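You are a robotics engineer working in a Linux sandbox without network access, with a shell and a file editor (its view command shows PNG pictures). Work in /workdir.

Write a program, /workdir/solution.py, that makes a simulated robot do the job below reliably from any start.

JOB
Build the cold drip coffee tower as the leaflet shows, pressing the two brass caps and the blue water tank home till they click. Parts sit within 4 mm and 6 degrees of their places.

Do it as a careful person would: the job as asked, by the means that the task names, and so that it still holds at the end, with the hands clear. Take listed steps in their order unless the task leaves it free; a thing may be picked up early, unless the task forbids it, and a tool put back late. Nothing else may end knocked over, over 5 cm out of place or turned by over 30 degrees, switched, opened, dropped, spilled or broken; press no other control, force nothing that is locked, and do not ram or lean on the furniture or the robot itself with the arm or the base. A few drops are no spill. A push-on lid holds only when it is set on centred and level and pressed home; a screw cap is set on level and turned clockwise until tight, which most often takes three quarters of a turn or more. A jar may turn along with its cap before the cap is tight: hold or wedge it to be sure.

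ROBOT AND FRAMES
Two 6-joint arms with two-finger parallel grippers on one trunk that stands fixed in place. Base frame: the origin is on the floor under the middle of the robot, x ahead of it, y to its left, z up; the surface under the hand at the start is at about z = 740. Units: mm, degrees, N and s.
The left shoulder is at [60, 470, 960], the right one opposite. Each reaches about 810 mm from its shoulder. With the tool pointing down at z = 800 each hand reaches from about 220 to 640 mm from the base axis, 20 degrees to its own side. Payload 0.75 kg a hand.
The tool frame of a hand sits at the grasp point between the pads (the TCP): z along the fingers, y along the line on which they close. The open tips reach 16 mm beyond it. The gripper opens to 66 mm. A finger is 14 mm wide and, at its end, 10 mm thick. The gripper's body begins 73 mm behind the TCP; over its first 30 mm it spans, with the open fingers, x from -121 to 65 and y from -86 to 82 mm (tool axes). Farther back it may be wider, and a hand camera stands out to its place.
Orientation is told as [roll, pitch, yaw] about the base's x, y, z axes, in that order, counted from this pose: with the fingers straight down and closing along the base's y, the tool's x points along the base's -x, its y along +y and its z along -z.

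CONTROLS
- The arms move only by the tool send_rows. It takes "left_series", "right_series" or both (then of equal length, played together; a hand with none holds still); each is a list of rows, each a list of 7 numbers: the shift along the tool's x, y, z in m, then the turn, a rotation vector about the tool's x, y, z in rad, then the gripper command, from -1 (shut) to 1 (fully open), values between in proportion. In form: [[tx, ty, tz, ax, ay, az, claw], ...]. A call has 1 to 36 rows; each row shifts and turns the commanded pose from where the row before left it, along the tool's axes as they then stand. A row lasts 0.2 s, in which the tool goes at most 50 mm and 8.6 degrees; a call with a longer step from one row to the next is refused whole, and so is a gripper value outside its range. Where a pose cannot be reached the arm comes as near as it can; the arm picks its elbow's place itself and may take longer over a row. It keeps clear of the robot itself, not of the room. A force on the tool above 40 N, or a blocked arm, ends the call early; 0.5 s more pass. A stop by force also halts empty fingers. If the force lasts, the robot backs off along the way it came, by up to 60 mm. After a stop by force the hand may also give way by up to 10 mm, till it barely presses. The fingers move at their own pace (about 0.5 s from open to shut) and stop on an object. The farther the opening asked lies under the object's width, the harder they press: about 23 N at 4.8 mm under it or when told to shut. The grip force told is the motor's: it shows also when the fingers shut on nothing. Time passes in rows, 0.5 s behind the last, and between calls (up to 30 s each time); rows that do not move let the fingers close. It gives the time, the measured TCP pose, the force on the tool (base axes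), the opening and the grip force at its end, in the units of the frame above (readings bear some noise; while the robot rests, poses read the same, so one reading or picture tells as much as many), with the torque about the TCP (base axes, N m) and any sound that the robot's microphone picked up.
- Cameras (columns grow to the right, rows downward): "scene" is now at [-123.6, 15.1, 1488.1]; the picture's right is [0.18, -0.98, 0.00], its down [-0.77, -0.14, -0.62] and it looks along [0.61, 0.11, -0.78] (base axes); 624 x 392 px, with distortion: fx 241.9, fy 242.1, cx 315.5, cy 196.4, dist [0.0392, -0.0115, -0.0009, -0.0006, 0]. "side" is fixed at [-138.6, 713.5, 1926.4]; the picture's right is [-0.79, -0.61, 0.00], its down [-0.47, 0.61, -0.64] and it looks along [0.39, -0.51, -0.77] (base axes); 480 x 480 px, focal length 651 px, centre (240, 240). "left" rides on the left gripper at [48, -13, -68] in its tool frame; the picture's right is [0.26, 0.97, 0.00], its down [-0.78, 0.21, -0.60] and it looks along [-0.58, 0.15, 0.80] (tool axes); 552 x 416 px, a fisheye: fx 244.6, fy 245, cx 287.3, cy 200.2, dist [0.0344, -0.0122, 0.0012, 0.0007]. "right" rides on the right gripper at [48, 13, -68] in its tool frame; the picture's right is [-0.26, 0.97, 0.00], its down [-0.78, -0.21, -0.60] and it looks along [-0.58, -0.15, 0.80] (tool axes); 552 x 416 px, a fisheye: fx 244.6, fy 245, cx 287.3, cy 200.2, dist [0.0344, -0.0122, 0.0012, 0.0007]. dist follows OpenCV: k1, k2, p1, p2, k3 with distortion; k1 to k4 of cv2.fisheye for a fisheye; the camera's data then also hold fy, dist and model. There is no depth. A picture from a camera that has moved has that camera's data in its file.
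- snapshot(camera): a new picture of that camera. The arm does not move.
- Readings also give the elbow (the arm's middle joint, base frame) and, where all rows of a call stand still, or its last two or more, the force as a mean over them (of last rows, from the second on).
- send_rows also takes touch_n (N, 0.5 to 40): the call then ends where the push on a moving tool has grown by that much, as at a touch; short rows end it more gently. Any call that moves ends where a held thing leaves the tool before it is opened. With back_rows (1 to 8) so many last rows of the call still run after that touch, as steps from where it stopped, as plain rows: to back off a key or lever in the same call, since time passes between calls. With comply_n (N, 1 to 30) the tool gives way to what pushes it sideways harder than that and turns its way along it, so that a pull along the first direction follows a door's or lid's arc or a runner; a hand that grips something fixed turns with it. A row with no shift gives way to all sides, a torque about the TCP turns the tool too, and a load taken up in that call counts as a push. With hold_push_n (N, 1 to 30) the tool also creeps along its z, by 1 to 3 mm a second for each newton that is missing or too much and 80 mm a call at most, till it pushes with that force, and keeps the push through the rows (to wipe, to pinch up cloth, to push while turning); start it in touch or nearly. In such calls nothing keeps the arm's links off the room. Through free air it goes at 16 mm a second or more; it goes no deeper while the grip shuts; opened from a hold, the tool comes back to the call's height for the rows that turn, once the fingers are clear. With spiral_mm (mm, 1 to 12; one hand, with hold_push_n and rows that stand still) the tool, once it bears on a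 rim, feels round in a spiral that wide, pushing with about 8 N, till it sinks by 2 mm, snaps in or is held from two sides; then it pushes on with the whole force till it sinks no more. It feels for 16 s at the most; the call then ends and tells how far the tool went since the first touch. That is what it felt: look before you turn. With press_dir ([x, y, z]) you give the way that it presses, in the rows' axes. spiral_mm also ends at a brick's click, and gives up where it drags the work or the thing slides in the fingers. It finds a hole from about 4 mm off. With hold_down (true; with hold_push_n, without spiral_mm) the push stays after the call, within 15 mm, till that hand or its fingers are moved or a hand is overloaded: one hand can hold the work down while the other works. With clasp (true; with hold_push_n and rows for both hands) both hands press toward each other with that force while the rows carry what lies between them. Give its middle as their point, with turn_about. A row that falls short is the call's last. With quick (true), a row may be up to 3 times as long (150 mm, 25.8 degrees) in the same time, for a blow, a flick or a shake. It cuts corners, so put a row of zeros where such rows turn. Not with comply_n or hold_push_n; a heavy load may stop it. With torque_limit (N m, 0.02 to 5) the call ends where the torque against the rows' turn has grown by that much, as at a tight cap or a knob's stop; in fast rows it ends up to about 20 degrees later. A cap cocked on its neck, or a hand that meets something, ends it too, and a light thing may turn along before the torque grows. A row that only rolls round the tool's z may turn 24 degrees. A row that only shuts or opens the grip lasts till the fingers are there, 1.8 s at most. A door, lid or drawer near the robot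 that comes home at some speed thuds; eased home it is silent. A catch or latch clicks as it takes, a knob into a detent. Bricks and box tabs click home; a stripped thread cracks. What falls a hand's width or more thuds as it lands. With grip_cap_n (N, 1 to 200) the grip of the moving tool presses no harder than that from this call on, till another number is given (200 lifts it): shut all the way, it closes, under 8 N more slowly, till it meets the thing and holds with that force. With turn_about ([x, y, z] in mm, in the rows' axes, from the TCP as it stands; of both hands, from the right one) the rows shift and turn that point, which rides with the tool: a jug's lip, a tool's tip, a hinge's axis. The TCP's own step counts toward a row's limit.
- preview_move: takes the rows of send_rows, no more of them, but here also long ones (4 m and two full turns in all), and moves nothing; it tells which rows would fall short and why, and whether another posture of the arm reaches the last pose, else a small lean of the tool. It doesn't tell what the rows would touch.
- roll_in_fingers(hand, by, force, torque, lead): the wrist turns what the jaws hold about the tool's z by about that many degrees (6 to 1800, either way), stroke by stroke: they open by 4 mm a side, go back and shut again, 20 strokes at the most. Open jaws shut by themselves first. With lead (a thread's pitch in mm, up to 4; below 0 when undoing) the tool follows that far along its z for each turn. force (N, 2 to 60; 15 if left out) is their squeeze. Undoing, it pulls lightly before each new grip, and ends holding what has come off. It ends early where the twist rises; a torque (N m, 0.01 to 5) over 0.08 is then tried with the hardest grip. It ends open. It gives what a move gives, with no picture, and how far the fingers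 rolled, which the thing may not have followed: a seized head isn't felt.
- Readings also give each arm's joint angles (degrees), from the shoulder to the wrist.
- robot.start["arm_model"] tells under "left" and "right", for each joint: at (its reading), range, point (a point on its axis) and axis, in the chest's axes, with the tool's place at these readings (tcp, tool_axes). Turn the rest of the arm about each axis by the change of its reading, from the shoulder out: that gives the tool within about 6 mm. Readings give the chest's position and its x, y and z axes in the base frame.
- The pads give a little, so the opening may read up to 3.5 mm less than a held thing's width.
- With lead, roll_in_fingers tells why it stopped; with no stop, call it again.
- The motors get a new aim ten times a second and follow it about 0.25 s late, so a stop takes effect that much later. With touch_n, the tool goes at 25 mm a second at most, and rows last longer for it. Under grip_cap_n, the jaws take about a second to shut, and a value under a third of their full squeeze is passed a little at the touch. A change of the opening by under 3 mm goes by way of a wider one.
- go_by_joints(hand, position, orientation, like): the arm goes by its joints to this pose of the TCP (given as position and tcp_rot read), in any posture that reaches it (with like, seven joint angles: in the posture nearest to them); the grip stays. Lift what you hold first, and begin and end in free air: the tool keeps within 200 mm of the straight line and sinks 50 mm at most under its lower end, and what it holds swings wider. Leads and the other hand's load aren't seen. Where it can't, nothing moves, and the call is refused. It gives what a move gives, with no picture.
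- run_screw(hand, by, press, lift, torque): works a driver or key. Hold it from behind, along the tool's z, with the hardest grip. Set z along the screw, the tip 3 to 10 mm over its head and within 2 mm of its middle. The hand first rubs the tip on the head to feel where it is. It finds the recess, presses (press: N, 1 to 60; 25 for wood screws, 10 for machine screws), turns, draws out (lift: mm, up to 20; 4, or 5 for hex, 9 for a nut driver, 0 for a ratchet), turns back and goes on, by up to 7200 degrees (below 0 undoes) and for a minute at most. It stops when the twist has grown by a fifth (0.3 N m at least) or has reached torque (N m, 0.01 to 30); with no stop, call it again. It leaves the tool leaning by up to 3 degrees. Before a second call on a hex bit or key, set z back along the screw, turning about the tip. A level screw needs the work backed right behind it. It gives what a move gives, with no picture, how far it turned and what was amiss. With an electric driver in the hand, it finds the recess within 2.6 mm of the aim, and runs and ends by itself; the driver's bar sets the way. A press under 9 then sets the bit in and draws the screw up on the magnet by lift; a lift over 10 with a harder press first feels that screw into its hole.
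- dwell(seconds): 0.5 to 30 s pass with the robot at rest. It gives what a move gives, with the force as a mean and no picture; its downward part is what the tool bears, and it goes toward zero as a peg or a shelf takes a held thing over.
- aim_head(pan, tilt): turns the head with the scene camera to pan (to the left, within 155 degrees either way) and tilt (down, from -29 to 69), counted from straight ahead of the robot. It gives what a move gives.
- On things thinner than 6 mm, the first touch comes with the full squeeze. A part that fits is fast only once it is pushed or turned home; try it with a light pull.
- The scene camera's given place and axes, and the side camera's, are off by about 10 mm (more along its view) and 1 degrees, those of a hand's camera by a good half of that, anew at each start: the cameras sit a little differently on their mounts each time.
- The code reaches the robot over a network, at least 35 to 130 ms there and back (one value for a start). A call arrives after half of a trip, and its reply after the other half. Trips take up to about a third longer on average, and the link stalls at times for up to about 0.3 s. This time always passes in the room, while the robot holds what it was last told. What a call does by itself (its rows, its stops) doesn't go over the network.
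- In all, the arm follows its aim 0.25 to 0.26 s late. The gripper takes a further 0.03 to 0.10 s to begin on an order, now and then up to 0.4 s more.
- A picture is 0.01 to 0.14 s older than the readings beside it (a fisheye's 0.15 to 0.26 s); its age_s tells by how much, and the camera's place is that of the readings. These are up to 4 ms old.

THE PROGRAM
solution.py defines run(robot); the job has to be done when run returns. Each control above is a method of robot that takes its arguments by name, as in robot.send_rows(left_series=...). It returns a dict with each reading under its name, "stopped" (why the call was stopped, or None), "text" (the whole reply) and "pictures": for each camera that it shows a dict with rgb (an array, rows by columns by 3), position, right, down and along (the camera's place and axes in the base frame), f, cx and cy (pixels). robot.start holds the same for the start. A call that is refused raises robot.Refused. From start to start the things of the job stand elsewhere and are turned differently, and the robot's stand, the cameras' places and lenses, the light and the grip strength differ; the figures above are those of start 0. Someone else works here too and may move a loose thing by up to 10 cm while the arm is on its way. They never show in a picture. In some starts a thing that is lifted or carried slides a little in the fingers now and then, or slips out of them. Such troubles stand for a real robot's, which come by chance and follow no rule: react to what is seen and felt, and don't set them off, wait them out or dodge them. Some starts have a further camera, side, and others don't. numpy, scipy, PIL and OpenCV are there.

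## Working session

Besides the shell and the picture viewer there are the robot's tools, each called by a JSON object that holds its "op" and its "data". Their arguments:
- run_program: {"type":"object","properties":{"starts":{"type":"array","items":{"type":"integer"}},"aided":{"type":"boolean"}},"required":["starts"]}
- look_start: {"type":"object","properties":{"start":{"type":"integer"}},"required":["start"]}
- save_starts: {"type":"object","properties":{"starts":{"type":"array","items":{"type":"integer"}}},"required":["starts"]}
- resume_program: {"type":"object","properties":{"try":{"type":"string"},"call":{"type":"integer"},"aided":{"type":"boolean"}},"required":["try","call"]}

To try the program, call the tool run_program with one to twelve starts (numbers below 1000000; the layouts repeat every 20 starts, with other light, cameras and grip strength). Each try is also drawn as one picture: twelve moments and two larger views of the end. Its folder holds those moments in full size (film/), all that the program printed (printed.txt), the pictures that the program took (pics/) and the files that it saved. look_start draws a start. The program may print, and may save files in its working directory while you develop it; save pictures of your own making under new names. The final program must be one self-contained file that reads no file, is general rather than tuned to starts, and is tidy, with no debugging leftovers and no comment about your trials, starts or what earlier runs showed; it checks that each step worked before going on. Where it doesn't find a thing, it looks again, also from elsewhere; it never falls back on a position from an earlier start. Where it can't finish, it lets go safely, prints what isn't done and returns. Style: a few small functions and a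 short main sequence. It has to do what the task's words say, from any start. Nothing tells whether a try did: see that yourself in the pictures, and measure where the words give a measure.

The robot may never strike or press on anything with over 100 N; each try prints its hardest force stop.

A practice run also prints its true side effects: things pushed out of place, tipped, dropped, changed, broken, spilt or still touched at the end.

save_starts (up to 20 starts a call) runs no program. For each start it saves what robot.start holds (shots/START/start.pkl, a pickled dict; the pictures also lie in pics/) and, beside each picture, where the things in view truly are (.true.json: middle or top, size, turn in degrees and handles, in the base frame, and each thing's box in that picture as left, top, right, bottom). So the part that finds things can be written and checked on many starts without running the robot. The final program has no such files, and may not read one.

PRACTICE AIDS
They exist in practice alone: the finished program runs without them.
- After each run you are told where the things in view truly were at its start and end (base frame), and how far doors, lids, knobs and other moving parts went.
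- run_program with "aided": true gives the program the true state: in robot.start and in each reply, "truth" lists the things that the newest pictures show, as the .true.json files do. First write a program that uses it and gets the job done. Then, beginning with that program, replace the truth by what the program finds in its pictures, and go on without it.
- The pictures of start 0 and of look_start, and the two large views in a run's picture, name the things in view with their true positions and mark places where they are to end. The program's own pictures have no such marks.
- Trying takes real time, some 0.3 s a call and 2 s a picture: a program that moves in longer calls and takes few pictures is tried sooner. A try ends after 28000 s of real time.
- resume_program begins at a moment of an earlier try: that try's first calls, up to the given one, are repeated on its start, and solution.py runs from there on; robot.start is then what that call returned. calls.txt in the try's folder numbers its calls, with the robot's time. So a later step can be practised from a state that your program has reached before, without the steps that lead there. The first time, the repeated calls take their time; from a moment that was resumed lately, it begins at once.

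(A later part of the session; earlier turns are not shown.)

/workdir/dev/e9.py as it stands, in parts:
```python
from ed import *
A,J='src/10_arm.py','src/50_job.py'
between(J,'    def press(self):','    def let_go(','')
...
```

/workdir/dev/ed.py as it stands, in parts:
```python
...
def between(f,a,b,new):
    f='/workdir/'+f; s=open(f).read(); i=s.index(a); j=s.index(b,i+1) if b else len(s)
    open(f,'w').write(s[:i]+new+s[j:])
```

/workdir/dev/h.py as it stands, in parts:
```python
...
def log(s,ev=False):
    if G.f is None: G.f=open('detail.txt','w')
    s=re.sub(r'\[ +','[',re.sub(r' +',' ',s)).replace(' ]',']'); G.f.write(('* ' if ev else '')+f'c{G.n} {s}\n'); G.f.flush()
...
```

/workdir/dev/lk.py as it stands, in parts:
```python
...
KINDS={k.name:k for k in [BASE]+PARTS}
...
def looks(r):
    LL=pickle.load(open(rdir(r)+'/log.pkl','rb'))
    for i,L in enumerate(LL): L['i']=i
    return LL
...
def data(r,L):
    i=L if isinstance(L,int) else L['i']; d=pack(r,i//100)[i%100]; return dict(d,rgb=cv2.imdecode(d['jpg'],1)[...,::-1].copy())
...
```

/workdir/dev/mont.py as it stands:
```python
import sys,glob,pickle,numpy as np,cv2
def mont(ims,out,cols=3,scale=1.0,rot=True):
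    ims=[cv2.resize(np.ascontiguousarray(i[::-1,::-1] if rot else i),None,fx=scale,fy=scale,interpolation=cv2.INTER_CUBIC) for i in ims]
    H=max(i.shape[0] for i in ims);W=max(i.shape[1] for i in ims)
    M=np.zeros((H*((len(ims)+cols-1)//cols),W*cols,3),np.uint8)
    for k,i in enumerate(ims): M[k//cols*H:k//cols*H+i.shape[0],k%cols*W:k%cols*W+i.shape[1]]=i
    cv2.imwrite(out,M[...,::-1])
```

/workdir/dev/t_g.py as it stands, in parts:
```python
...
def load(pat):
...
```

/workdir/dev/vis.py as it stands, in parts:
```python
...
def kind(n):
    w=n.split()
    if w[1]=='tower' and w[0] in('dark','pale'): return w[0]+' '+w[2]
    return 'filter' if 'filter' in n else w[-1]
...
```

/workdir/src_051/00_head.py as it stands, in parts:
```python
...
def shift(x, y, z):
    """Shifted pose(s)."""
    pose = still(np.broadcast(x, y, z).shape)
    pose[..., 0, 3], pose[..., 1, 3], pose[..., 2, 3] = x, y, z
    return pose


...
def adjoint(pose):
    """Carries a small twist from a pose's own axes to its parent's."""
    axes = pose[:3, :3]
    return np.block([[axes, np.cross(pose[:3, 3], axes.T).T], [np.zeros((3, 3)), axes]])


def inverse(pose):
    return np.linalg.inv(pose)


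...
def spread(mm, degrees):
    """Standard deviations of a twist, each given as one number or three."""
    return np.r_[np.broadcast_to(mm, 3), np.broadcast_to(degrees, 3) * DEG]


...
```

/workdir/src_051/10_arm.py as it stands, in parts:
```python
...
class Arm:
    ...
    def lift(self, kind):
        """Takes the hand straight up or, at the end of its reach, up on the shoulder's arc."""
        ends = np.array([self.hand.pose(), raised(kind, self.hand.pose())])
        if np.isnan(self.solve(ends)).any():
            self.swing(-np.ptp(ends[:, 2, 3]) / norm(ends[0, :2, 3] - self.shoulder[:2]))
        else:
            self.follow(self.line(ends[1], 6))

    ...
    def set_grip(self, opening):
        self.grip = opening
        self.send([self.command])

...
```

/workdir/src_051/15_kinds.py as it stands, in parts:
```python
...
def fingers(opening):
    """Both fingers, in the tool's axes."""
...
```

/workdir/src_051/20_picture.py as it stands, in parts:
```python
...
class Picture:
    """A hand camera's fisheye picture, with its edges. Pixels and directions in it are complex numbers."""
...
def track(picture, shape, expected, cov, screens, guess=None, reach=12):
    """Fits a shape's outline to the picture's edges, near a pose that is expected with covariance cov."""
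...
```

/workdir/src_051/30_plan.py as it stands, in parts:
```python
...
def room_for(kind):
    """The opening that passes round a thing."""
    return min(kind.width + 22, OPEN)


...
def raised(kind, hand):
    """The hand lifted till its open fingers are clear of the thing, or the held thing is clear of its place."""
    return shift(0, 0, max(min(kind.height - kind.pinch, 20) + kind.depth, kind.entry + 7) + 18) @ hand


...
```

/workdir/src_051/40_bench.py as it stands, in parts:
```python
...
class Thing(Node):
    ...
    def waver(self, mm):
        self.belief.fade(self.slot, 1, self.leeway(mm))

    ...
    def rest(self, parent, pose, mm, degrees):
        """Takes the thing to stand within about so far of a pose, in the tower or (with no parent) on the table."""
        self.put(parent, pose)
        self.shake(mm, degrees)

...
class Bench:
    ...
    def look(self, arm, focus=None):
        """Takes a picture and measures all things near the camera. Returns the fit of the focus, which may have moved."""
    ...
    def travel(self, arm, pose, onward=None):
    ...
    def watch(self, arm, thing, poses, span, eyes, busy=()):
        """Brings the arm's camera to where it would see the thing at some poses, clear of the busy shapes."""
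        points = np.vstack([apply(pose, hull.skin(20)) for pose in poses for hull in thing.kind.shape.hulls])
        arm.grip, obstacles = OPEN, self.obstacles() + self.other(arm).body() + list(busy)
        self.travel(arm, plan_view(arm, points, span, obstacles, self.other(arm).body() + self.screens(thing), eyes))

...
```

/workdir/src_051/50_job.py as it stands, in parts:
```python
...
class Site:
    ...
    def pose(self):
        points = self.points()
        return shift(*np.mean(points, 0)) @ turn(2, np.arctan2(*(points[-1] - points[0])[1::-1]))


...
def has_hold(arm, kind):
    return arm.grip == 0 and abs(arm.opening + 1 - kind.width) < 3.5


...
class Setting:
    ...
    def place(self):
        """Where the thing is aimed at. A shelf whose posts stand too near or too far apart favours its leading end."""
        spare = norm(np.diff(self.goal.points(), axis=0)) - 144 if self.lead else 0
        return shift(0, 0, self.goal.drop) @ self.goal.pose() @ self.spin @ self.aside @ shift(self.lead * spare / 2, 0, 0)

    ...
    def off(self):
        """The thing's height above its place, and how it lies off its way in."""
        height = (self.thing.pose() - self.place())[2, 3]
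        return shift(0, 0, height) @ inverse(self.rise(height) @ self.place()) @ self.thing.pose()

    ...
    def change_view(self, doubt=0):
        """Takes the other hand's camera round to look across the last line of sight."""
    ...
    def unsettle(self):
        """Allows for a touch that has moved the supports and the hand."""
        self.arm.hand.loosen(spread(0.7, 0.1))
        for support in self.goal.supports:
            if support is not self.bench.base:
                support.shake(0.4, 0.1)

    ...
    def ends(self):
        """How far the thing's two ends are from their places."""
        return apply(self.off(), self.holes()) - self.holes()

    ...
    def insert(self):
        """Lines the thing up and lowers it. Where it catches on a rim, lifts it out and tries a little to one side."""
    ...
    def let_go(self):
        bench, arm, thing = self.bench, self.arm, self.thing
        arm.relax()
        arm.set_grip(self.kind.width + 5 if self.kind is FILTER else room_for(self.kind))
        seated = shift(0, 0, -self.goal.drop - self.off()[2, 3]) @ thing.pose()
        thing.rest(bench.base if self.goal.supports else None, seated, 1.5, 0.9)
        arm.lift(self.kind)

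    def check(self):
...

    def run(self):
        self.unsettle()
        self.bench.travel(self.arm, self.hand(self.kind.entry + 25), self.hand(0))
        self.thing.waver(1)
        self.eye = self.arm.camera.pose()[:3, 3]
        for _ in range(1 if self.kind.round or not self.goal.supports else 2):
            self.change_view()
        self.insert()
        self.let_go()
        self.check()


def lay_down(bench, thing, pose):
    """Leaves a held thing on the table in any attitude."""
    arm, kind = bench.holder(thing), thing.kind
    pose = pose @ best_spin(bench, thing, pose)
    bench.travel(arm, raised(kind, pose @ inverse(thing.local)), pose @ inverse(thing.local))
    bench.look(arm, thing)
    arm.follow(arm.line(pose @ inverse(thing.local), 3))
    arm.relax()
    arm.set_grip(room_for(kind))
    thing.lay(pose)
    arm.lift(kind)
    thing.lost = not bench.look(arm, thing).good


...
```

View /workdir/v/a.png

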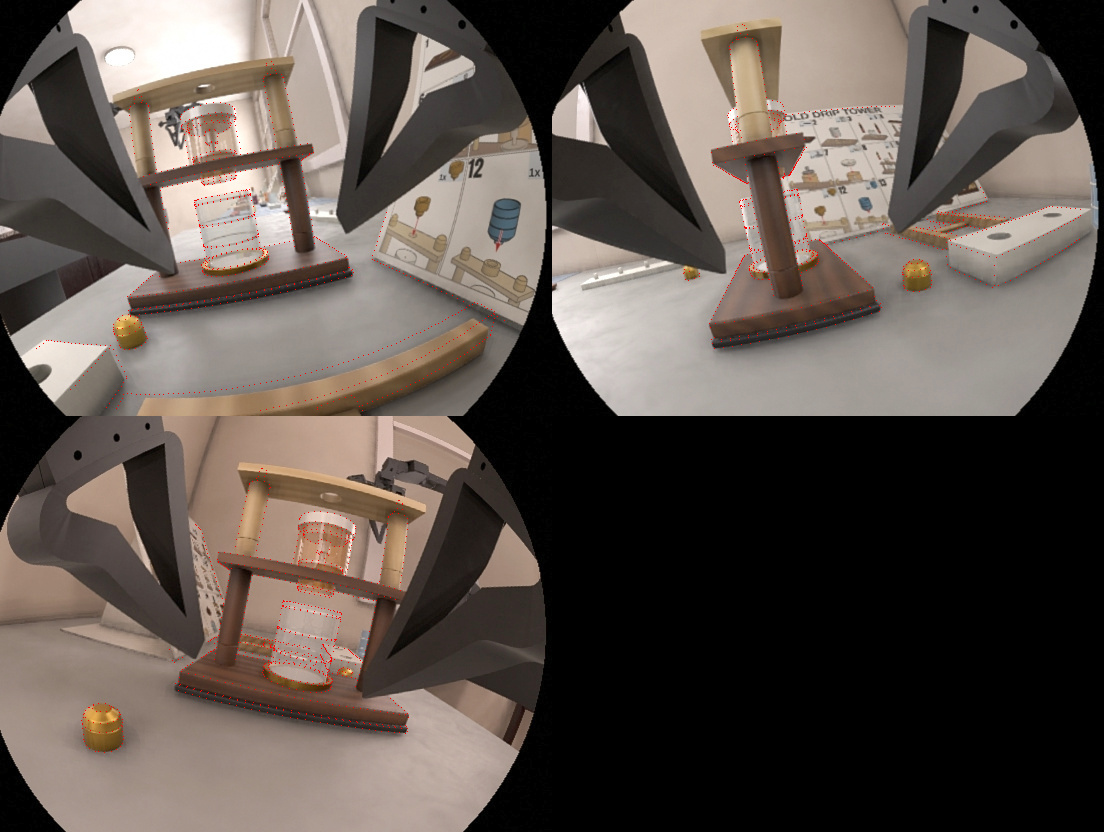

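```bash
cd /workdir; cat src/30_plan.py
```

```text
# ---------------------------------------------------------------- planning

def gaps(points, obstacles, most=40):
    """How far each set of points (sets, points, 3) stays from the table, the robot's platform, the walls and the obstacles."""
    x, y, z = np.ascontiguousarray(np.moveaxis(points, -1, 0), np.float32)
    mounts = np.maximum(np.sqrt((x - 60) ** 2 + (abs(y) - 470) ** 2) - 90, z - 1020)
    gap = np.minimum(np.minimum(mounts, np.maximum(x - 172, z - 840)).min(1), most)
    low, high = (np.array([end(values, 1) for values in (x, y, z)]).T for end in (np.min, np.max))
    gap = np.min([gap, low[:, 2] - TABLE, 890 - high[:, 0], 610 - high[:, 1], 610 + low[:, 1]], 0)
    for shape, pose in obstacles:
        corners = np.float32(apply(pose, shape.corners))
        least, greatest = corners.min(0) - most, corners.max(0) + most
        near = np.flatnonzero(((low < greatest) & (high > least)).all(1) & (gap > -5))
        boxed = [(values[near] > a) & (values[near] < b) for values, a, b in zip((x, y, z), least, greatest)]
        sets, which = np.nonzero(np.all(boxed, 0))
        if len(sets):
            own = apply(np.float32(inverse(pose)), points[near[sets], which])
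            np.minimum.at(gap, near[sets], np.min([hull.heights(own).max(0) for hull in shape.hulls], 0).astype(gap.dtype))
    return gap


def hand_points(opening):
    return HAND_SKIN + np.outer(HAND_SPREAD * opening, [0, 1, 0])


def room_for(kind):
    """The opening that passes round a thing."""
    return min(kind.width + 22, OPEN)


def strain(q):
    """How awkward joint angles are: outstretched, near a limit or the wrist's singular point, or twisted."""
    spare = np.minimum((q - LOWEST) / DEG - [4, 4, 3, 4, 3, 4], (HIGHEST - q) / DEG - [4, 0.8, 4, 4, 4, 4])
    near = np.maximum(1 - spare / [16, 10, 28, 16, 16, 16], 0)
    cost = 5 * (near ** 2).sum(-1) + (q[..., 3] / (90 * DEG)) ** 2 + (q[..., 5] / (150 * DEG)) ** 2
    return np.where((spare > 0).all(-1), cost, np.inf)


def grips(kind, headroom):
    """The ways to hold a kind so high above the table, as hand poses in its own axes, and a cost for each."""
    tilts = np.arange(-kind.tilt, kind.tilt + 1, 3 if kind.round else 7)
    tilts, leans = np.array(list(product(tilts, [0] if kind.round else [-16, -8, 0, 8, 16]))).T
    depths = min(kind.depth, headroom - 2.5) + kind.width / 2 * np.abs(np.sin(leans * DEG))
    poses = shift(0, 0, kind.pinch) @ turn(0, leans * DEG) @ turn(1, -tilts * DEG) @ TOOL_DOWN @ shift(-2, 0, depths - 16)
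    return poses, ((tilts - 15) / 40) ** 2 + (leans / 10) ** 2


def spins(kind):
    return turn(2, np.arange(0, 360, 10 if kind.round else 180) * DEG)


def raised(kind, hand):
    """The hand lifted till its open fingers are clear of the thing, or the held thing is clear of its place."""
    return shift(0, 0, max(min(kind.height - kind.pinch, 20) + kind.depth, kind.entry + 7) + 18) @ hand


def visit_costs(arm, kind, hands, obstacles, least):
    """What it costs to take or leave a thing with the hand at each pose: infinite where it can't be done."""
    stations = np.stack([hands, raised(kind, hands)], -3)
    q = arm.solve(stations)
    costs = strain(q - arm.offset).mean(-1) + (np.ptp(q[..., 3], axis=-1) / (20 * DEG)) ** 2
    for balk in arm.balks:
        costs += 8 * np.exp(-(((hands - balk) * [2, 2, 2, 0.01]) ** 2).sum((-2, -1)))
    costs = np.where(np.isnan(costs), np.inf, costs)
    able = np.isfinite(costs)
    if able.any():
        poses, points = np.float32(stations[able].reshape(-1, 4, 4)), np.float32(hand_points(room_for(kind)))
        tips, rest = (gaps(apply(poses, points[some]), obstacles, 20) for some in (points[:, 2] > -20, points[:, 2] <= -20))
        forearm = gaps(apply(np.float32(arm.frames(q[able].reshape(-1, 6))[1]), np.float32(FOREARM_SKIN)), obstacles, 26)
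        gap = np.min([tips + 4, rest, forearm - 6], 0).reshape(-1, 2).min(1)
        costs[able] += np.where(gap > least, (np.maximum(20 - gap, 0) / 7) ** 2, np.inf)
    return costs


@dataclass
class Spot:
    """A place on the bare table."""
    place: np.ndarray
    drop: float = 0
    supports: tuple = ()

    def pose(self):
        return self.place


@dataclass
class Carry:
    """A way to take a thing somewhere: the arm, its hand's pose in the thing's axes, and the thing's goal."""
    cost: float
    arm: Arm = None
    grip: np.ndarray = None
    goal: Spot = None


def cheapest(carries):
    return min(carries, key=lambda carry: carry.cost, default=Carry(np.inf))


def carry_costs(arm, kind, pose, holds, obstacles, least=4):
    """The least cost of each hold at a pose of the thing, and the turn about its axis that gives it."""
    hands = pose @ spins(kind) @ holds[:, None]
    costs = visit_costs(arm, kind, hands, obstacles, least)
    if lean_of(pose) > 20 * DEG:
        costs += (hands[..., 2, 1] / 0.1) ** 2
    return costs.min(1), spins(kind)[costs.argmin(1)]


def plan_carry(arms, kind, start, goal, obstacles):
    """The cheapest way for one of the arms to carry a thing from a pose to a goal."""
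    end, best = shift(0, 0, goal.drop) @ goal.pose(), Carry(np.inf)
    holds, costs = grips(kind, min(apply(pose, [0, 0, kind.pinch])[2] for pose in (start, end)) - TABLE)
    for arm in arms:
        taking, spin = carry_costs(arm, kind, start, holds, obstacles)
        able = np.flatnonzero(costs + taking < best.cost)
        if len(able):
            total = (costs + taking)[able] + carry_costs(arm, kind, end, holds[able], obstacles)[0]
            if total.min() < best.cost:
                best = Carry(total.min(), arm, (spin @ holds)[able[total.argmin()]], goal)
    return best


def free_spots(arms, kind, table, obstacles):
    """A few spots on the table with room for a kind, those that both arms reach best first."""
    places = np.array(list(product(range(300, 600, 15), range(-330, 331, 15), [TABLE + 100])), float)
    radius, yaws = (55, [0]) if kind.round else (100, [0, 45, 90, 135])
    ring = [(r * np.cos(a), r * np.sin(a), z)
            for r, a, z in product(np.linspace(10, radius, 4), np.arange(16) * np.pi / 8, (6, 28))]
    free = gaps(places[:, None] + ring, [(shape, shift(0, 0, 100) @ pose) for shape, pose in obstacles])
    far = np.max([norm(places[:, :2] - arm.shoulder[:2], axis=1) for arm in arms], 0)
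    merit, spots = np.where((free > 0) & within(table, places, radius), np.minimum(free, 25) * 3 - far, -np.inf), []
    while len(spots) < 5 and np.isfinite(merit.max()):
        place = places[merit.argmax()]
        merit[norm(places - place, axis=1) < 70] = -np.inf
        spots += [Spot(shift(place[0], place[1], TABLE) @ turn(2, yaw * DEG)) for yaw in yaws]
    return spots


def plan_relay(arms, kind, start, goal, table, obstacles):
    """The first of two carries that take a thing to its goal by way of a free spot.

    The thing is stood there. One that has toppled and can't be stood up at once is laid on its side there.
    """
    def by_way_of(spots, taken):
        best = Carry(np.inf)
        for spot in spots:
            first = plan_carry(arms, taken, start, spot, obstacles)
            if first.cost < best.cost:
                first.cost += plan_carry(arms, kind, spot.pose(), goal, obstacles).cost
                best = cheapest([best, first])
        return best

    spots = free_spots(arms, kind, table, obstacles)
    standing = by_way_of(spots if lean_of(start) < 120 * DEG else [], kind)
    if standing.arm or not kind.round or lean_of(start) < 20 * DEG:
        return standing
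    radius, low, _, high = kind.barrel
    anyhow = replace(kind, pinch=(3 * low + high) / 4, tilt=180)
    lying = shift(0, 0, radius) @ turn(1, np.pi / 2) @ shift(0, 0, -anyhow.pinch)
    return by_way_of([Spot(spot.place @ turn(2, yaw * DEG) @ lying) for spot, yaw in product(spots, range(0, 360, 45))], anyhow)


def unseen(arm, hand, points, screens):
    """The share of the points that the camera would not see, with the hand at a pose."""
    camera = hand @ arm.camera.local
    covered = [hidden(apply(inverse(pose), points), apply(inverse(pose), camera[:3, 3]), shape, grow)
               for shape, pose, grow in [(fingers(OPEN), hand, 2)] + [(*screen, 0) for screen in screens]]
    return np.any([~arm.picture.shows(arm.picture.project(apply(inverse(camera), points))), *covered], 0).mean()


def plan_view(arm, points, span, obstacles, screens, eyes):
    """A pose of the hand from which its camera sees the points from about a span away, and from another side than eyes."""
    middle = points.mean(0)
    choices = np.arange(-180, 180, 12), (0, 10, 20, 35, 50, 65), (130, 160, 200, 250, 320, 400), (68, 80, 92)
    turns, dips, spans, aims = np.array(list(product(*choices))).T
    hands = (shift(*middle) @ turn(2, turns * DEG) @ turn(1, dips * DEG) @ shift(-spans, 0, 0) @ turn(1, -aims * DEG) @ TOOL_DOWN
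             @ shift(*-arm.camera.local[:3, 3]))
    costs = strain(arm.solve(hands) - arm.offset) + np.abs(spans - span) / 30 + ((dips - 10) / 30) ** 2 + (aims - 68) / 50
    for eye in eyes:
        costs += 6 * np.cos(turns * DEG - np.arctan2(*(middle - eye)[1::-1])) ** 2
    able, best = np.flatnonzero(np.isfinite(costs)), (np.inf, None)
    gap = gaps(body_points(arm, arm.solve(hands[able]), np.zeros((0, 3))), obstacles)
    costs[able] += np.where(gap > 18, (40 - gap) / 5, np.inf)
    for k in np.argsort(costs):
        if costs[k] < best[0]:
            best = min(best, (costs[k] + 15 * unseen(arm, hands[k], points, screens), hands[k]), key=lambda pair: pair[0])
    if best[1] is None:
        raise Trouble("there is no place to look from")
    return best[1]


def body_points(arm, path, load):
    """Points on the hand, its load and the forearm, for each set of joint angles."""
    _, elbow, _, tool = arm.frames(path)
    return np.float32(np.concatenate([apply(tool, np.vstack([hand_points(arm.grip), load])), apply(elbow, FOREARM_SKIN)], 1))


def paced(arm, stops, step):
    """Joint angles through the stops, so that the hand goes about a step at a time, and gently at the ends."""
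    fine = np.vstack([np.linspace(a, b, 20) for a, b in zip(stops, stops[1:])])
    lengths = np.maximum(norm(np.diff(arm.tool(fine)[:, :3, 3], axis=0), axis=1), 280 * np.abs(np.diff(fine, axis=0)).max(1))
    along = np.r_[0, np.cumsum(lengths)]
    share = np.linspace(0, 1, int(1.3 * along[-1] / step) + 3)[1:]
    share -= 0.45 * np.sin(2 * np.pi * share) / (2 * np.pi)
    return np.array([np.interp(share * along[-1], along, angles) for angles in fine.T]).T


def plan_route(arm, goal, load, obstacles, room):
    """Joint angles that bring the hand and its load, well clear of everything, to a pose with at least so much room."""
    ends = np.array([arm.hand.pose(), goal])
    first, last = arm.q, arm.solve(goal)
    if np.isnan(last).any():
        raise Trouble("the place is out of reach")
    here, there = gaps(body_points(arm, np.array([first, last]), load), obstacles)
    if there < room:
        raise Trouble("the hand has no room there")
    least, best = min(here - 3, there - 3, 10), (np.inf, None)
    inward = (arm.shoulder - ends[:, :3, 3]) * [1, 1, 0]
    inward /= norm(inward, axis=1, keepdims=True)
    for attempt in range(200):
        moves = (RANDOM.uniform(0, 1, (2, 1)) * UP + RANDOM.uniform(-0.1, 0.7, (2, 1)) * inward
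                 + RANDOM.normal(0, 0.1, (2, 3))) * min(30 * attempt, 250)
        stops = np.array([first, *arm.solve(shift(*moves.T) @ ends), last]) if attempt else np.array([first, last])
        stops = stops[~np.isnan(stops).any(1)]
        path = paced(arm, stops, 20)
        gap = gaps(body_points(arm, path, load), obstacles)
        crowding = np.sum((np.maximum(35 - gap, 0) / 10) ** 2)
        if gap.min() > least and len(path) / 3 + crowding < best[0]:
            best = (len(path) / 3 + crowding, stops)
        if best[1] is not None and (attempt > 25 or gap.min() > 35):
            return paced(arm, best[1], 32)
    raise Trouble("there is no clear way")
```

```bash
cd /workdir/dev; export OPENBLAS_NUM_THREADS=1; cat > t_417.py <<'E'
import pickle,numpy as np,h
from h import *
E=pickle.load(open('/workdir/runs/051_start417/events.pkl','rb'))['ev']
L=pickle.load(open('/workdir/runs/051_start417/log.pkl','rb'))
i=[k for k,e in enumerate(E) if e[0]=='look' and e[3]==195][0]
for e in E[i-4:i+16]:
    if e[0]=='note':
        if e[1]=='right': print({k[6:]:v for k,v in e[2].items() if k[6:] in('position','tcp_rot','force','opening')})
    else: print(e[0], e[1:3] if e[0]!='put' else e[3][:3,3])
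print([ (n,p[:3,3]) for n,p,*_ in L[195]['things'] if 'pale' in n or n=='base'], L[195]['hand'][:3,3])
E
python3 t_417.py; ls ../runs/051_start417/film
```

```text
{'position': [585.4, -353.9, 768.6], 'tcp_rot': [0.3, -13.0, 85.6], 'force': [-1.2, -0.6, 6.9], 'opening': 54.7}
grasp (11, 'right')
{'position': [585.4, -352.9, 812.5], 'tcp_rot': [0.4, -12.8, 85.4], 'force': [-0.7, -0.1, -5.8], 'opening': 54.7}
look ('right', 11)
shake (16, 0.4)
shake (17, 0.4)
{'position': [479.6, -139.0, 1072.7], 'tcp_rot': [2.8, -17.8, -4.4], 'force': [1.8, 1.6, 4.7], 'opening': 54.7}
{'position': [498.9, -134.4, 1004.4], 'tcp_rot': [2.7, -17.4, -4.5], 'force': [-2.0, -1.5, -2.4], 'opening': 0.0}
{'position': [498.8, -134.4, 1004.6], 'tcp_rot': [2.6, -17.5, -4.5], 'force': [0.4, 0.0, -0.4], 'opening': 0.0}
{'position': [498.8, -134.3, 1004.7], 'tcp_rot': [2.7, -17.4, -4.5], 'force': [1.0, 2.0, 0.1], 'opening': 66.2}
put [ 501.9 -137.7  740. ]
{'position': [498.7, -135.7, 1050.0], 'tcp_rot': [2.6, -17.4, -4.6], 'force': [-12.9, -10.4, -7.2], 'opening': 66.2}
{'position': [522.0, -301.4, 872.4], 'tcp_rot': [4.2, -46.9, 91.2], 'force': [-8.8, -1.0, 1.3], 'opening': 66.2}
[('base', array([ 502. , -137.5,  739.4])), ('pale shelf', array([ 586.4, -355.5,  797. ])), ('pale post', array([ 575.3, -137.2,  861. ])), ('pale post', array([ 430.5, -137.6,  861. ]))] [ 586.4 -356.4  811.6]
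00_0s.png
01_45s.png
02_112s.png
03_162s.png
04_240s.png
05_348s.png
06_444s.png
07_610s.png
08_844s.png
09_1051s.png
10_1235s.png
11_1422s.png
```

```bash
cd /workdir/dev; cat lk.py; cat ../src/05_belief.py; sed -n 1,58p ../src/20_picture.py
```

```text
"logged looks of a run"
import sys,pickle,json,glob; sys.path[:0]=['/workdir/dev','/workdir']
import main
from main import *
from mont import mont
np.set_printoptions(precision=1,suppress=True,linewidth=200)
KINDS={k.name:k for k in [BASE]+PARTS}
def rdir(r): return sorted(glob.glob(f'/workdir/runs/{r}*'))[-1]
def looks(r):
    LL=pickle.load(open(rdir(r)+'/log.pkl','rb'))
    for i,L in enumerate(LL): L['i']=i
    return LL
@lru_cache(6)
def pack(r,k): return pickle.load(open(f'{rdir(r)}/shots{k}.pkl','rb'))
def data(r,L):
    i=L if isinstance(L,int) else L['i']; d=pack(r,i//100)[i%100]; return dict(d,rgb=cv2.imdecode(d['jpg'],1)[...,::-1].copy())
def draw(r,L,scale=1,only=None,gam=.8,crop=None,marks=True):
    d=data(r,L); pic=Picture(d); back=inverse(L['cam']); im=cv2.resize((255*(d['rgb']/255)**gam).astype(np.uint8),None,fx=scale,fy=scale,interpolation=cv2.INTER_CUBIC)
    for i,(k,p,s,held,placed,lost) in enumerate(L['things']):
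        if not marks or lost or (only is not None and k not in only and i!=L['focus']) or norm((back@p)[:3,3])>500: continue
        sc=[(fingers(L['opening']),back@L['hand'])]+[(KINDS[t[0]].shape,back@t[1]) for j,t in enumerate(L['things']) if j!=i and not t[5] and not KINDS[t[0]].clear]
        P,_=visible_outline(pic,KINDS[k].shape,back@p,sc)
        for u,v in pairs(pic.project(apply(back@p,P)))[::2]: cv2.circle(im,(int(round((u+.5)*scale-.5)),int(round((v+.5)*scale-.5))),0 if scale<2 else 1,(0,255,0) if i==L['focus'] else (255,0,0),-1)
    if crop:
        k,p=L['things'][L['focus']][:2]; c=(pairs(pic.project(apply(back@p,[KINDS[k].middle])))[0]*scale).astype(int); w=int(crop*scale)
        im=np.pad(im,((w,w),(w,w),(0,0)))[max(c[1],0):max(c[1],0)+2*w,max(c[0],0):max(c[0],0)+2*w]
    return im
if __name__=='__main__':
    r=sys.argv[1]; LL=looks(r); o=dict(a.split('=') for a in sys.argv[2:] if '=' in a); ids=[int(a) for a in sys.argv[2:] if '=' not in a]
    mont([draw(r,LL[i],float(o.get('s',1)),crop=int(o.get('c',0)),marks=int(o.get('m',1))) for i in ids],'/workdir/v/a.png',int(o.get('cols',3)))
# ---------------------------------------------------------------- what is known, and how well

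class Belief:
    """A Kalman filter over the errors of all poses and of the arms' calibration, six numbers for each."""

    def __init__(self, room=44):
        self.nudges, self.cov = [], np.zeros((6 * room, 6 * room))

    def add(self, nudge, deviations):
        """Takes on six numbers; nudge(step) corrects them."""
        slot = slice(6 * len(self.nudges), 6 * len(self.nudges) + 6)
        self.nudges.append(nudge)
        self.fade(slot, 0, np.diag(deviations))
        return slot

    def fade(self, slot, keep, doubt):
        """Keeps a share of what is known of these numbers, and adds fresh doubt (a covariance's root)."""
        self.cov[slot] *= keep
        self.cov[:, slot] *= keep
        self.cov[slot, slot] += doubt @ doubt.T

    def fuse(self, slopes, information, pull):
        """Takes in a measurement of slopes @ errors, in information form."""
        cross = self.cov @ slopes.T
        gain = cross @ inverse(np.eye(6) + information @ slopes @ cross)
        self.cov -= gain @ information @ cross.T
        self.cov = (self.cov + self.cov.T) / 2
        for nudge, step in zip(self.nudges, (gain @ pull).reshape(-1, 6)):
            nudge(step)


class Node:
    """An uncertain pose, told from its parent's (or from the base frame)."""

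    def __init__(self, belief, parent=None, local=np.eye(4), deviations=np.zeros(6)):
        self.belief, self.parent, self.local = belief, parent, local
        self.slot = belief.add(self.nudge, deviations)

    def nudge(self, step):
        self.local = self.local @ twist(step)

    def pose(self):
        return self.parent.pose() @ self.local if self.parent else self.local

    def slopes(self):
        """This pose's twist, in the base frame, for each of the belief's numbers."""
        slopes = self.parent.slopes() if self.parent else np.zeros((6, len(self.belief.cov)))
        slopes[:, self.slot] += adjoint(self.pose())
        return slopes

    def put(self, parent, pose):
        """Starts afresh at a pose in the base frame, riding on parent."""
        self.parent, self.local = parent, inverse(parent.pose()) @ pose if parent else pose
        self.belief.fade(self.slot, 0, np.zeros((6, 6)))

    def loosen(self, deviations, about=None):
        """Adds doubt, told in the axes of a pose (if none: in level axes at the thing's own place)."""
        pose = self.pose()
        about = shift(*pose[:3, 3]) if about is None else about
        self.belief.fade(self.slot, 1, adjoint(inverse(pose) @ about) * deviations)
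# ---------------------------------------------------------------- pictures

class Picture:
    """A hand camera's fisheye picture, with its edges. Pixels and directions in it are complex numbers."""

    def __init__(self, data):
        angles = np.linspace(0.01, 1.3, 40)
        radii, flat = angles * np.polyval([*data["dist"][::-1], 1], angles ** 2), np.tan(angles / 2)
        self.lens = np.float32(np.polyfit(flat ** 2, radii / flat, 4))
        self.f, self.fy, self.centre = float(data["f"]), float(data["fy"]), complex(data["cx"], data["cy"])
        self.rgb, self.grains = data["rgb"], {}

    @lru_cache(2)
    def tones(self):
        """Brightness and two colour contrasts, and the light that an edge's steepness is told against."""
        mix = np.float32([[0.33, 0.8, -0.4], [0.34, 0, 0.8], [0.33, -0.8, -0.4]])
        tones = cv2.GaussianBlur(np.float32(self.rgb), (0, 0), 0.7) @ mix
        return tones, cv2.GaussianBlur(tones[..., 0], (0, 0), 2) + 25

    def grain(self, blur=0):
        """For each pixel, the normal of the edge there with its angle doubled, up to 127 long."""
        if blur and blur not in self.grains:
            self.grains[blur] = np.int8(cv2.GaussianBlur(np.float32(self.grain()), (0, 0), blur).round())
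        elif blur not in self.grains:
            tones, light = self.tones()
            doubled = (cv2.Sobel(tones, -1, 1, 0) + 1j * cv2.Sobel(tones, -1, 0, 1)) ** 2 @ np.complex64([1 / 64] * 3)
            self.grains[0] = np.int8(pairs(127 * doubled / (abs(doubled) + (0.02 * light) ** 2)).round())
        return self.grains[blur]

    def project(self, points):
        """Pixels for points in the camera's axes."""
        x, y, z = np.moveaxis(points, -1, 0)
        far = np.sqrt(x * x + y * y + z * z) + 1e-4
        scale = np.polyval(self.lens, np.minimum((far - z) / (far + z), 0.6)) / (far + z)
        return x * scale * self.f + 1j * (y * scale * self.fy) + self.centre

    def shows(self, pixels):
        height, width, _ = self.rgb.shape
        framed = (abs(pixels.real - width / 2) < width / 2 - 5) & (abs(pixels.imag - height / 2) < height / 2 - 5)
        return framed & (abs(pixels - self.centre) < 265)

    def lines(self, points, ways):
        """Pixels for points on lines, and the lines' normals there."""
        pixels = self.project(points)
        along = self.project(points + 0.2 * ways) - pixels
        return pixels, along * (1j / (abs(along) + 1e-9))

    def support(self, pixels, normals, blur=0):
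        """From -1 to 1: whether an edge with such a normal passes each pixel."""
        grain, doubled = pick(self.grain(blur), pixels), normals * normals / 127
        return grain[..., 0] * doubled.real + grain[..., 1] * doubled.imag

    def nearest_edges(self, pixels, normals, reach):
        """How far along each normal the best edge lies, and how clear it is (0 to 1)."""
        (tones, light), offsets = self.tones(), np.arange(-reach - 2, reach + 2.1, 0.5)
        tracks = [pixels[:, None] + (offsets + 1j * k) * normals[:, None] for k in (-1.2, 0, 1.2)]
        tones = sum(pick(tones, line, cv2.INTER_LINEAR) for line in tracks)
        steep = norm(tones[:, 4:] - tones[:, :-4], axis=-1) / 6 / pick(light, pixels)[:, None]
```

```bash
cd /workdir/dev; export OPENBLAS_NUM_THREADS=1; cat > t_site.py <<'E'
"support of a part at its site, when it is there and when it is not yet"
from lk import *
import collections
R=collections.defaultdict(list)
def sup(r,L,kind,pose,skip):
    pic=Picture(data(r,L)); back=inverse(L['cam'])
    sc=[(fingers(L['opening']),back@L['hand'])]+[(KINDS[t[0]].shape,back@t[1]) for j,t in enumerate(L['things']) if j!=skip and not t[5] and not KINDS[t[0]].clear]
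    root=adjoint(shift(*kind.middle))*spread(1,(1.2,1.2,0 if kind.round else .4))*1.5
    f=track(pic,kind.shape,back@pose,root@root.T,sc,reach=15); return f.support,f.count
for r in sorted(glob.glob('/workdir/runs/051_start*'))+sorted(glob.glob('/workdir/runs/049_start*')):
    r=r.split('/')[-1]; LL=looks(r); end=LL[-1]['things']
    ch=[(a,b) for a,b in zip(LL,LL[1:]) if a['fn']=='check'==b['fn'] and a['focus'] is not None]
    ch=[(a,b) for a,b in ch if LL[min(b['i']+1,len(LL)-1)]['things'][a['focus']][4] or b is LL[-1]]
    for (a0,b0),(a,b) in zip(ch,ch[1:]):
        i=a['focus']; k=KINDS[a['things'][i][0]]; rel=inverse(b['things'][0][1])@b['things'][i][1]
        R[k.name].append([sup(r,L,k,L['things'][0][1]@rel,i) for L in (a,b,a0,b0)])
np.set_printoptions(precision=2)
for k,v in R.items():
    v=np.array(v); print(k)
    for j,n in enumerate(['near there','far there','near absent','far absent']): print('  ',n,np.sort(v[v[:,j,1]>20,j,0]), int(np.median(v[:,j,1])))
E
python3 t_site.py
```

```text
dark post
   near there [0.69 0.7  0.71 0.72 0.73 0.73 0.73 0.73 0.73 0.73 0.73 0.74 0.74 0.74 0.74 0.76 0.76 0.76 0.77 0.77 0.77 0.77 0.77 0.78 0.78 0.78 0.78 0.78 0.78 0.78 0.79 0.79 0.79 0.79 0.79 0.8  0.81 0.82 0.83
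 0.84] 253
   far there [0.46 0.52 0.55 0.57 0.6  0.61 0.61 0.61 0.65 0.66 0.66 0.68 0.68 0.69 0.7  0.71 0.71 0.71 0.72 0.72 0.72 0.73 0.73 0.74 0.76 0.77 0.78 0.78 0.78 0.78 0.8  0.8  0.8  0.82 0.84 0.85 0.85 0.86 0.87
 0.87] 140
   near absent [-0.09 -0.02 -0.01  0.01  0.01  0.02  0.04  0.06  0.07  0.08  0.08  0.09  0.1   0.1   0.1   0.11  0.11  0.12  0.12  0.12  0.13  0.17  0.17  0.23  0.27] 48
   far absent [-0.13 -0.11 -0.07 -0.06 -0.06 -0.04 -0.03 -0.03 -0.02 -0.02 -0.    0.01  0.02  0.02  0.03  0.05  0.06  0.09  0.1   0.1   0.11  0.12  0.13  0.14  0.14  0.15  0.16  0.16  0.18  0.19  0.2   0.2   0.21
  0.23  0.24  0.24  0.25  0.32  0.62] 99
dark shelf
   near there [0.82 0.82 0.83 0.83 0.84 0.84 0.84 0.84 0.85 0.86 0.86 0.86 0.88 0.88 0.89 0.89 0.89 0.9  0.92 0.94] 288
   far there [0.64 0.67 0.68 0.7  0.71 0.72 0.73 0.76 0.81 0.81 0.81 0.81 0.82 0.83 0.83 0.84 0.85 0.85 0.86 0.89] 251
   near absent [0.02 0.04 0.05 0.07 0.08 0.09 0.1  0.1  0.12 0.12 0.13 0.14 0.15 0.17 0.21 0.22 0.25 0.26 0.28 0.47] 269
   far absent [-0.03 -0.    0.01  0.02  0.03  0.04  0.05  0.06  0.06  0.08  0.09  0.1   0.13  0.14  0.16  0.16  0.17  0.26  0.3   0.34] 155
funnel
   near there [0.56 0.56 0.58 0.66 0.68 0.71 0.71 0.72 0.72 0.72 0.73 0.73 0.73 0.75 0.76 0.76 0.77 0.78 0.78 0.79] 254
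   far there [0.45 0.49 0.49 0.51 0.54 0.55 0.56 0.57 0.6  0.6  0.61 0.62 0.62 0.66 0.67 0.71 0.75 0.8  0.81 0.82] 113
   near absent [0.05 0.06 0.07 0.07 0.09 0.1  0.11 0.12 0.12 0.12 0.12 0.13 0.15 0.15 0.15 0.17 0.17 0.17 0.21 0.24] 225
   far absent [0.   0.02 0.07 0.08 0.09 0.12 0.18 0.19 0.2  0.21 0.21 0.22 0.22 0.27 0.27 0.33 0.36 0.36 0.5  0.53] 131
filter
   near there [0.63 0.67 0.69 0.71 0.72 0.72 0.74 0.74 0.76 0.76 0.77 0.78 0.79 0.79 0.8  0.81 0.81 0.83 0.84 0.84] 190
   far there [0.45 0.48 0.48 0.51 0.52 0.53 0.53 0.55 0.57 0.6  0.62 0.62 0.63 0.64 0.65 0.67 0.69 0.69 0.73 0.73] 125
   near absent [0.19 0.23 0.24 0.24 0.27 0.28 0.28 0.3  0.31 0.34 0.35 0.35 0.36 0.37 0.38 0.38 0.38 0.4  0.4  0.4 ] 221
   far absent [0.22 0.25 0.31 0.33 0.33 0.35 0.35 0.36 0.39 0.42 0.42 0.46 0.46 0.47 0.47 0.49 0.54 0.57 0.6  0.64] 137
dish
   near there [0.73 0.8  0.81 0.82 0.82 0.83 0.84 0.85 0.86 0.86 0.88 0.88 0.88 0.89 0.9  0.9  0.9  0.92 0.93 0.94] 191
   far there [0.31 0.36 0.44 0.55 0.61 0.62 0.63 0.64 0.65 0.65 0.65 0.66 0.69 0.69 0.69 0.74 0.75 0.75 0.8  0.82] 158
   near absent [0.25 0.26 0.27 0.28 0.3  0.33 0.33 0.34 0.35 0.37 0.4  0.4  0.41 0.41 0.41 0.43 0.43 0.45 0.48 0.49] 161
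   far absent [0.14 0.15 0.17 0.17 0.18 0.2  0.21 0.21 0.23 0.24 0.24 0.29 0.32 0.33 0.35 0.39 0.39 0.4  0.41 0.43] 155
pale post
   near there [0.63 0.65 0.69 0.69 0.7  0.71 0.72 0.73 0.73 0.73 0.75 0.76 0.77 0.78 0.78 0.79 0.79 0.8  0.8  0.8  0.8  0.8  0.8  0.8  0.81 0.81 0.81 0.81 0.82 0.82 0.83 0.84 0.85 0.85 0.85 0.85 0.85 0.86 0.86
 0.88] 249
   far there [0.47 0.48 0.48 0.49 0.49 0.51 0.51 0.51 0.51 0.52 0.52 0.53 0.53 0.54 0.55 0.56 0.57 0.57 0.57 0.58 0.6  0.61 0.62 0.62 0.63 0.64 0.65 0.65 0.65 0.66 0.66 0.67 0.67 0.69 0.69 0.7  0.72 0.72 0.72
 0.76] 128
   near absent [-0.16 -0.1  -0.05 -0.02 -0.01  0.    0.01  0.01  0.05  0.07  0.07  0.08  0.09  0.09  0.1   0.12  0.12  0.13  0.15  0.16  0.2   0.23  0.26  0.28  0.36] 75
   far absent [-0.36 -0.3  -0.12 -0.11 -0.09 -0.09 -0.05 -0.03 -0.02 -0.02 -0.01 -0.01 -0.01 -0.    0.    0.02  0.03  0.04  0.04  0.05  0.05  0.05  0.05  0.07  0.07  0.08  0.09  0.09  0.1   0.11  0.12  0.13  0.14
  0.16  0.16  0.18  0.19  0.2   0.22  0.23] 92
pale shelf
   near there [0.85 0.88 0.9  0.9  0.91 0.91 0.91 0.91 0.91 0.92 0.92 0.92 0.92 0.93 0.93 0.93 0.94 0.95 0.95] 275
   far there [0.6  0.67 0.74 0.76 0.76 0.77 0.78 0.78 0.79 0.8  0.8  0.81 0.83 0.84 0.85 0.85 0.87 0.89 0.89] 243
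   near absent [-0.03  0.04  0.04  0.05  0.05  0.06  0.09  0.12  0.16  0.16  0.17  0.17  0.18  0.18  0.19  0.19  0.23  0.27  0.33] 277
   far absent [-0.09 -0.03  0.01  0.01  0.02  0.02  0.03  0.04  0.06  0.06  0.07  0.12  0.14  0.16  0.17  0.17  0.18  0.18  0.41] 188
cap
   near there [0.45 0.63 0.69 0.7  0.71 0.73 0.74 0.75 0.76 0.76 0.77 0.79 0.79 0.79 0.79 0.79 0.8  0.8  0.8  0.8  0.8  0.81 0.81 0.81 0.82 0.82 0.82 0.82 0.82 0.83 0.83 0.84 0.84 0.84 0.84 0.85 0.85 0.87] 116
   far there [0.33 0.36 0.38 0.38 0.39 0.41 0.41 0.41 0.42 0.42 0.43 0.44 0.45 0.45 0.45 0.46 0.47 0.48 0.48 0.48 0.48 0.49 0.49 0.5  0.52 0.53 0.53 0.54 0.56 0.56 0.56 0.57 0.58 0.59 0.59 0.6  0.6  0.62] 57
   near absent [0.05 0.06 0.08 0.1  0.14 0.16 0.18 0.25 0.25 0.28 0.32 0.34 0.37 0.38 0.43 0.72] 0
   far absent [-0.09 -0.06 -0.06 -0.04  0.04  0.04  0.05  0.06  0.07  0.08  0.08  0.09  0.09  0.09  0.09  0.09  0.09  0.1   0.11  0.11  0.11  0.11  0.12  0.12  0.12  0.13  0.13  0.13  0.15  0.16  0.16  0.2   0.2
  0.23  0.26  0.29  0.3 ] 59
nozzle
   near there [0.79 0.79 0.8  0.8  0.8  0.84 0.84 0.85 0.85 0.86 0.86 0.87 0.87 0.88 0.88 0.89 0.9  0.91 0.93] 138
   far there [0.6  0.65 0.65 0.66 0.66 0.67 0.68 0.7  0.71 0.72 0.72 0.73 0.75 0.79 0.8  0.81 0.84 0.84 0.88] 72
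   near absent [0.09 0.11 0.11 0.12 0.13 0.13 0.13 0.15 0.15 0.16 0.17 0.19 0.22 0.29 0.31] 91
   far absent [-0.07  0.11  0.13  0.14  0.15  0.16  0.16  0.16  0.16  0.16  0.18  0.19  0.22  0.24  0.32  0.34  0.38  0.4   0.64] 75
tank
   near there [0.53 0.55 0.6  0.62 0.62 0.63 0.63 0.65 0.65 0.66 0.66 0.68 0.68 0.7  0.7  0.71 0.75 0.75 0.78] 457
   far there [0.35 0.38 0.43 0.46 0.48 0.48 0.49 0.51 0.52 0.53 0.57 0.58 0.61 0.61 0.62 0.65 0.65 0.7  0.7 ] 300
   near absent [0.09 0.09 0.13 0.14 0.15 0.15 0.16 0.17 0.17 0.17 0.18 0.19 0.19 0.21 0.21 0.24 0.24 0.3  0.3 ] 609
   far absent [-0.11 -0.11 -0.08 -0.08 -0.06 -0.04 -0.03 -0.01 -0.01 -0.   -0.   -0.   -0.   -0.    0.03  0.06  0.06  0.07  0.12] 324
lid
   near there [0.67 0.69 0.73 0.74 0.74 0.75 0.75 0.76 0.76 0.78 0.79 0.8  0.8  0.81 0.81 0.81 0.85 0.87 0.88] 303
   far there [0.53 0.61 0.62 0.63 0.67 0.68 0.68 0.68 0.7  0.7  0.7  0.7  0.71 0.72 0.73 0.73 0.74 0.74 0.75] 189
   near absent [0.04 0.1  0.24 0.3  0.36 0.38 0.38 0.38 0.41 0.41 0.42 0.43 0.43 0.43 0.46 0.47 0.47 0.48 0.49] 318
   far absent [0.08 0.08 0.08 0.09 0.11 0.11 0.14 0.18 0.18 0.2  0.21 0.21 0.23 0.23 0.24 0.25 0.28 0.29 0.33] 205
```

```bash
cd /workdir/dev; export OPENBLAS_NUM_THREADS=1; python3 - <<'E'
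from ed import *
between('src/50_job.py','    def run(self):\n        self.unsettle()','def lay_down(','''    def fell_in(self):
        """After a slip over the tower, looks from above and from the side whether the thing has fallen into its place."""
        bench, arm, thing, hand = self.bench, self.arm, self.thing, self.hand(0)
        if not self.goal.supports or norm(self.off()[:2, 3]) > 100:
            return False
        arm.set_grip(room_for(self.kind))
        thing.rest(bench.base, self.goal.pose() @ self.spin, 2, 1.5)
        arm.lift(self.kind)
        bench.travel(arm, raised(self.kind, hand), hand)
        thing.lost = bench.look(arm, thing).support < 0.52
        if not thing.lost:
            bench.watch(self.watcher, thing, [thing.pose()], 130, [arm.camera.pose()[:3, 3]])
            bench.look(self.watcher, thing)
        return not thing.lost and np.abs(self.ends()[:, 2] + self.goal.drop).max() < 3

    def approach(self):
        self.unsettle()
        self.bench.travel(self.arm, self.hand(self.kind.entry + 25), self.hand(0))
        self.thing.waver(1)
        self.eye = self.arm.camera.pose()[:3, 3]
        for _ in range(1 if self.kind.round or not self.goal.supports else 2):
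            self.change_view()

    def run(self):
        try:
            self.approach()
            self.insert()
            self.let_go()
        except Trouble:
            if not self.thing.in_hand or has_hold(self.arm, self.kind) or not self.fell_in():
                raise
        self.check()


''')
E
cd ..; python3 build.py; grep -n "def fell_in" -B6 -A42 src/50_job.py | tail -30; cat dev/ed.py; cat dev/x_flip.py
```

```text
277-        return not thing.lost and np.abs(self.ends()[:, 2] + self.goal.drop).max() < 3
278-
279-    def approach(self):
280-        self.unsettle()
281-        self.bench.travel(self.arm, self.hand(self.kind.entry + 25), self.hand(0))
282-        self.thing.waver(1)
283-        self.eye = self.arm.camera.pose()[:3, 3]
284-        for _ in range(1 if self.kind.round or not self.goal.supports else 2):
285-            self.change_view()
286-
287-    def run(self):
288-        try:
289-            self.approach()
290-            self.insert()
291-            self.let_go()
292-        except Trouble:
293-            if not self.thing.in_hand or has_hold(self.arm, self.kind) or not self.fell_in():
294-                raise
295-        self.check()
296-
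297-
298-def lay_down(bench, thing, pose):
299-    """Leaves a held thing on the table in any attitude."""
300-    arm, kind = bench.holder(thing), thing.kind
301-    pose = pose @ best_spin(bench, thing, pose)
302-    bench.travel(arm, raised(kind, pose @ inverse(thing.local)), pose @ inverse(thing.local))
303-    bench.look(arm, thing)
304-    arm.follow(arm.line(pose @ inverse(thing.local), 3))
305-    arm.relax()
306-    arm.set_grip(room_for(kind))
def sub(f,*pairs):
    f='/workdir/'+f; s=open(f).read()
    for a,b in pairs:
        assert a in s,(f,a)
        s=s.replace(a,b)
    open(f,'w').write(s)
def between(f,a,b,new):
    f='/workdir/'+f; s=open(f).read(); i=s.index(a); j=s.index(b,i+1) if b else len(s)
    open(f,'w').write(s[:i]+new+s[j:])
import h
from h import *
def upturn(b,kind):
    th=[t for t in b.things if t.kind is kind and not t.placed][0]; radius,low,_,high=kind.barrel; taken=replace(kind,pinch=(3*low+high)/4,tilt=180)
    lying=shift(0,0,radius)@turn(1,np.pi/2)@shift(0,0,-taken.pinch)
    def plan(th):
        obs=b.obstacles(th); S=free_spots(b.arms,kind,b.table,obs)[:3]
        if lean_of(th.pose())<70*DEG: return cheapest(plan_carry(b.arms,kind,th.pose(),Spot(s.place@turn(2,y*DEG)@lying),obs) for s in S for y in range(0,360,45))
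        return cheapest(plan_carry(b.arms,taken,th.pose(),Spot(s.place@shift(0,0,kind.height)@turn(1,np.pi)),obs) for s in S)
    for _ in range(4):
        if lean_of(th.pose())>150*DEG: break
        main.bring(b,[th],plan); log(f'X {kind.name} '+vs(th),True)
    return th
```

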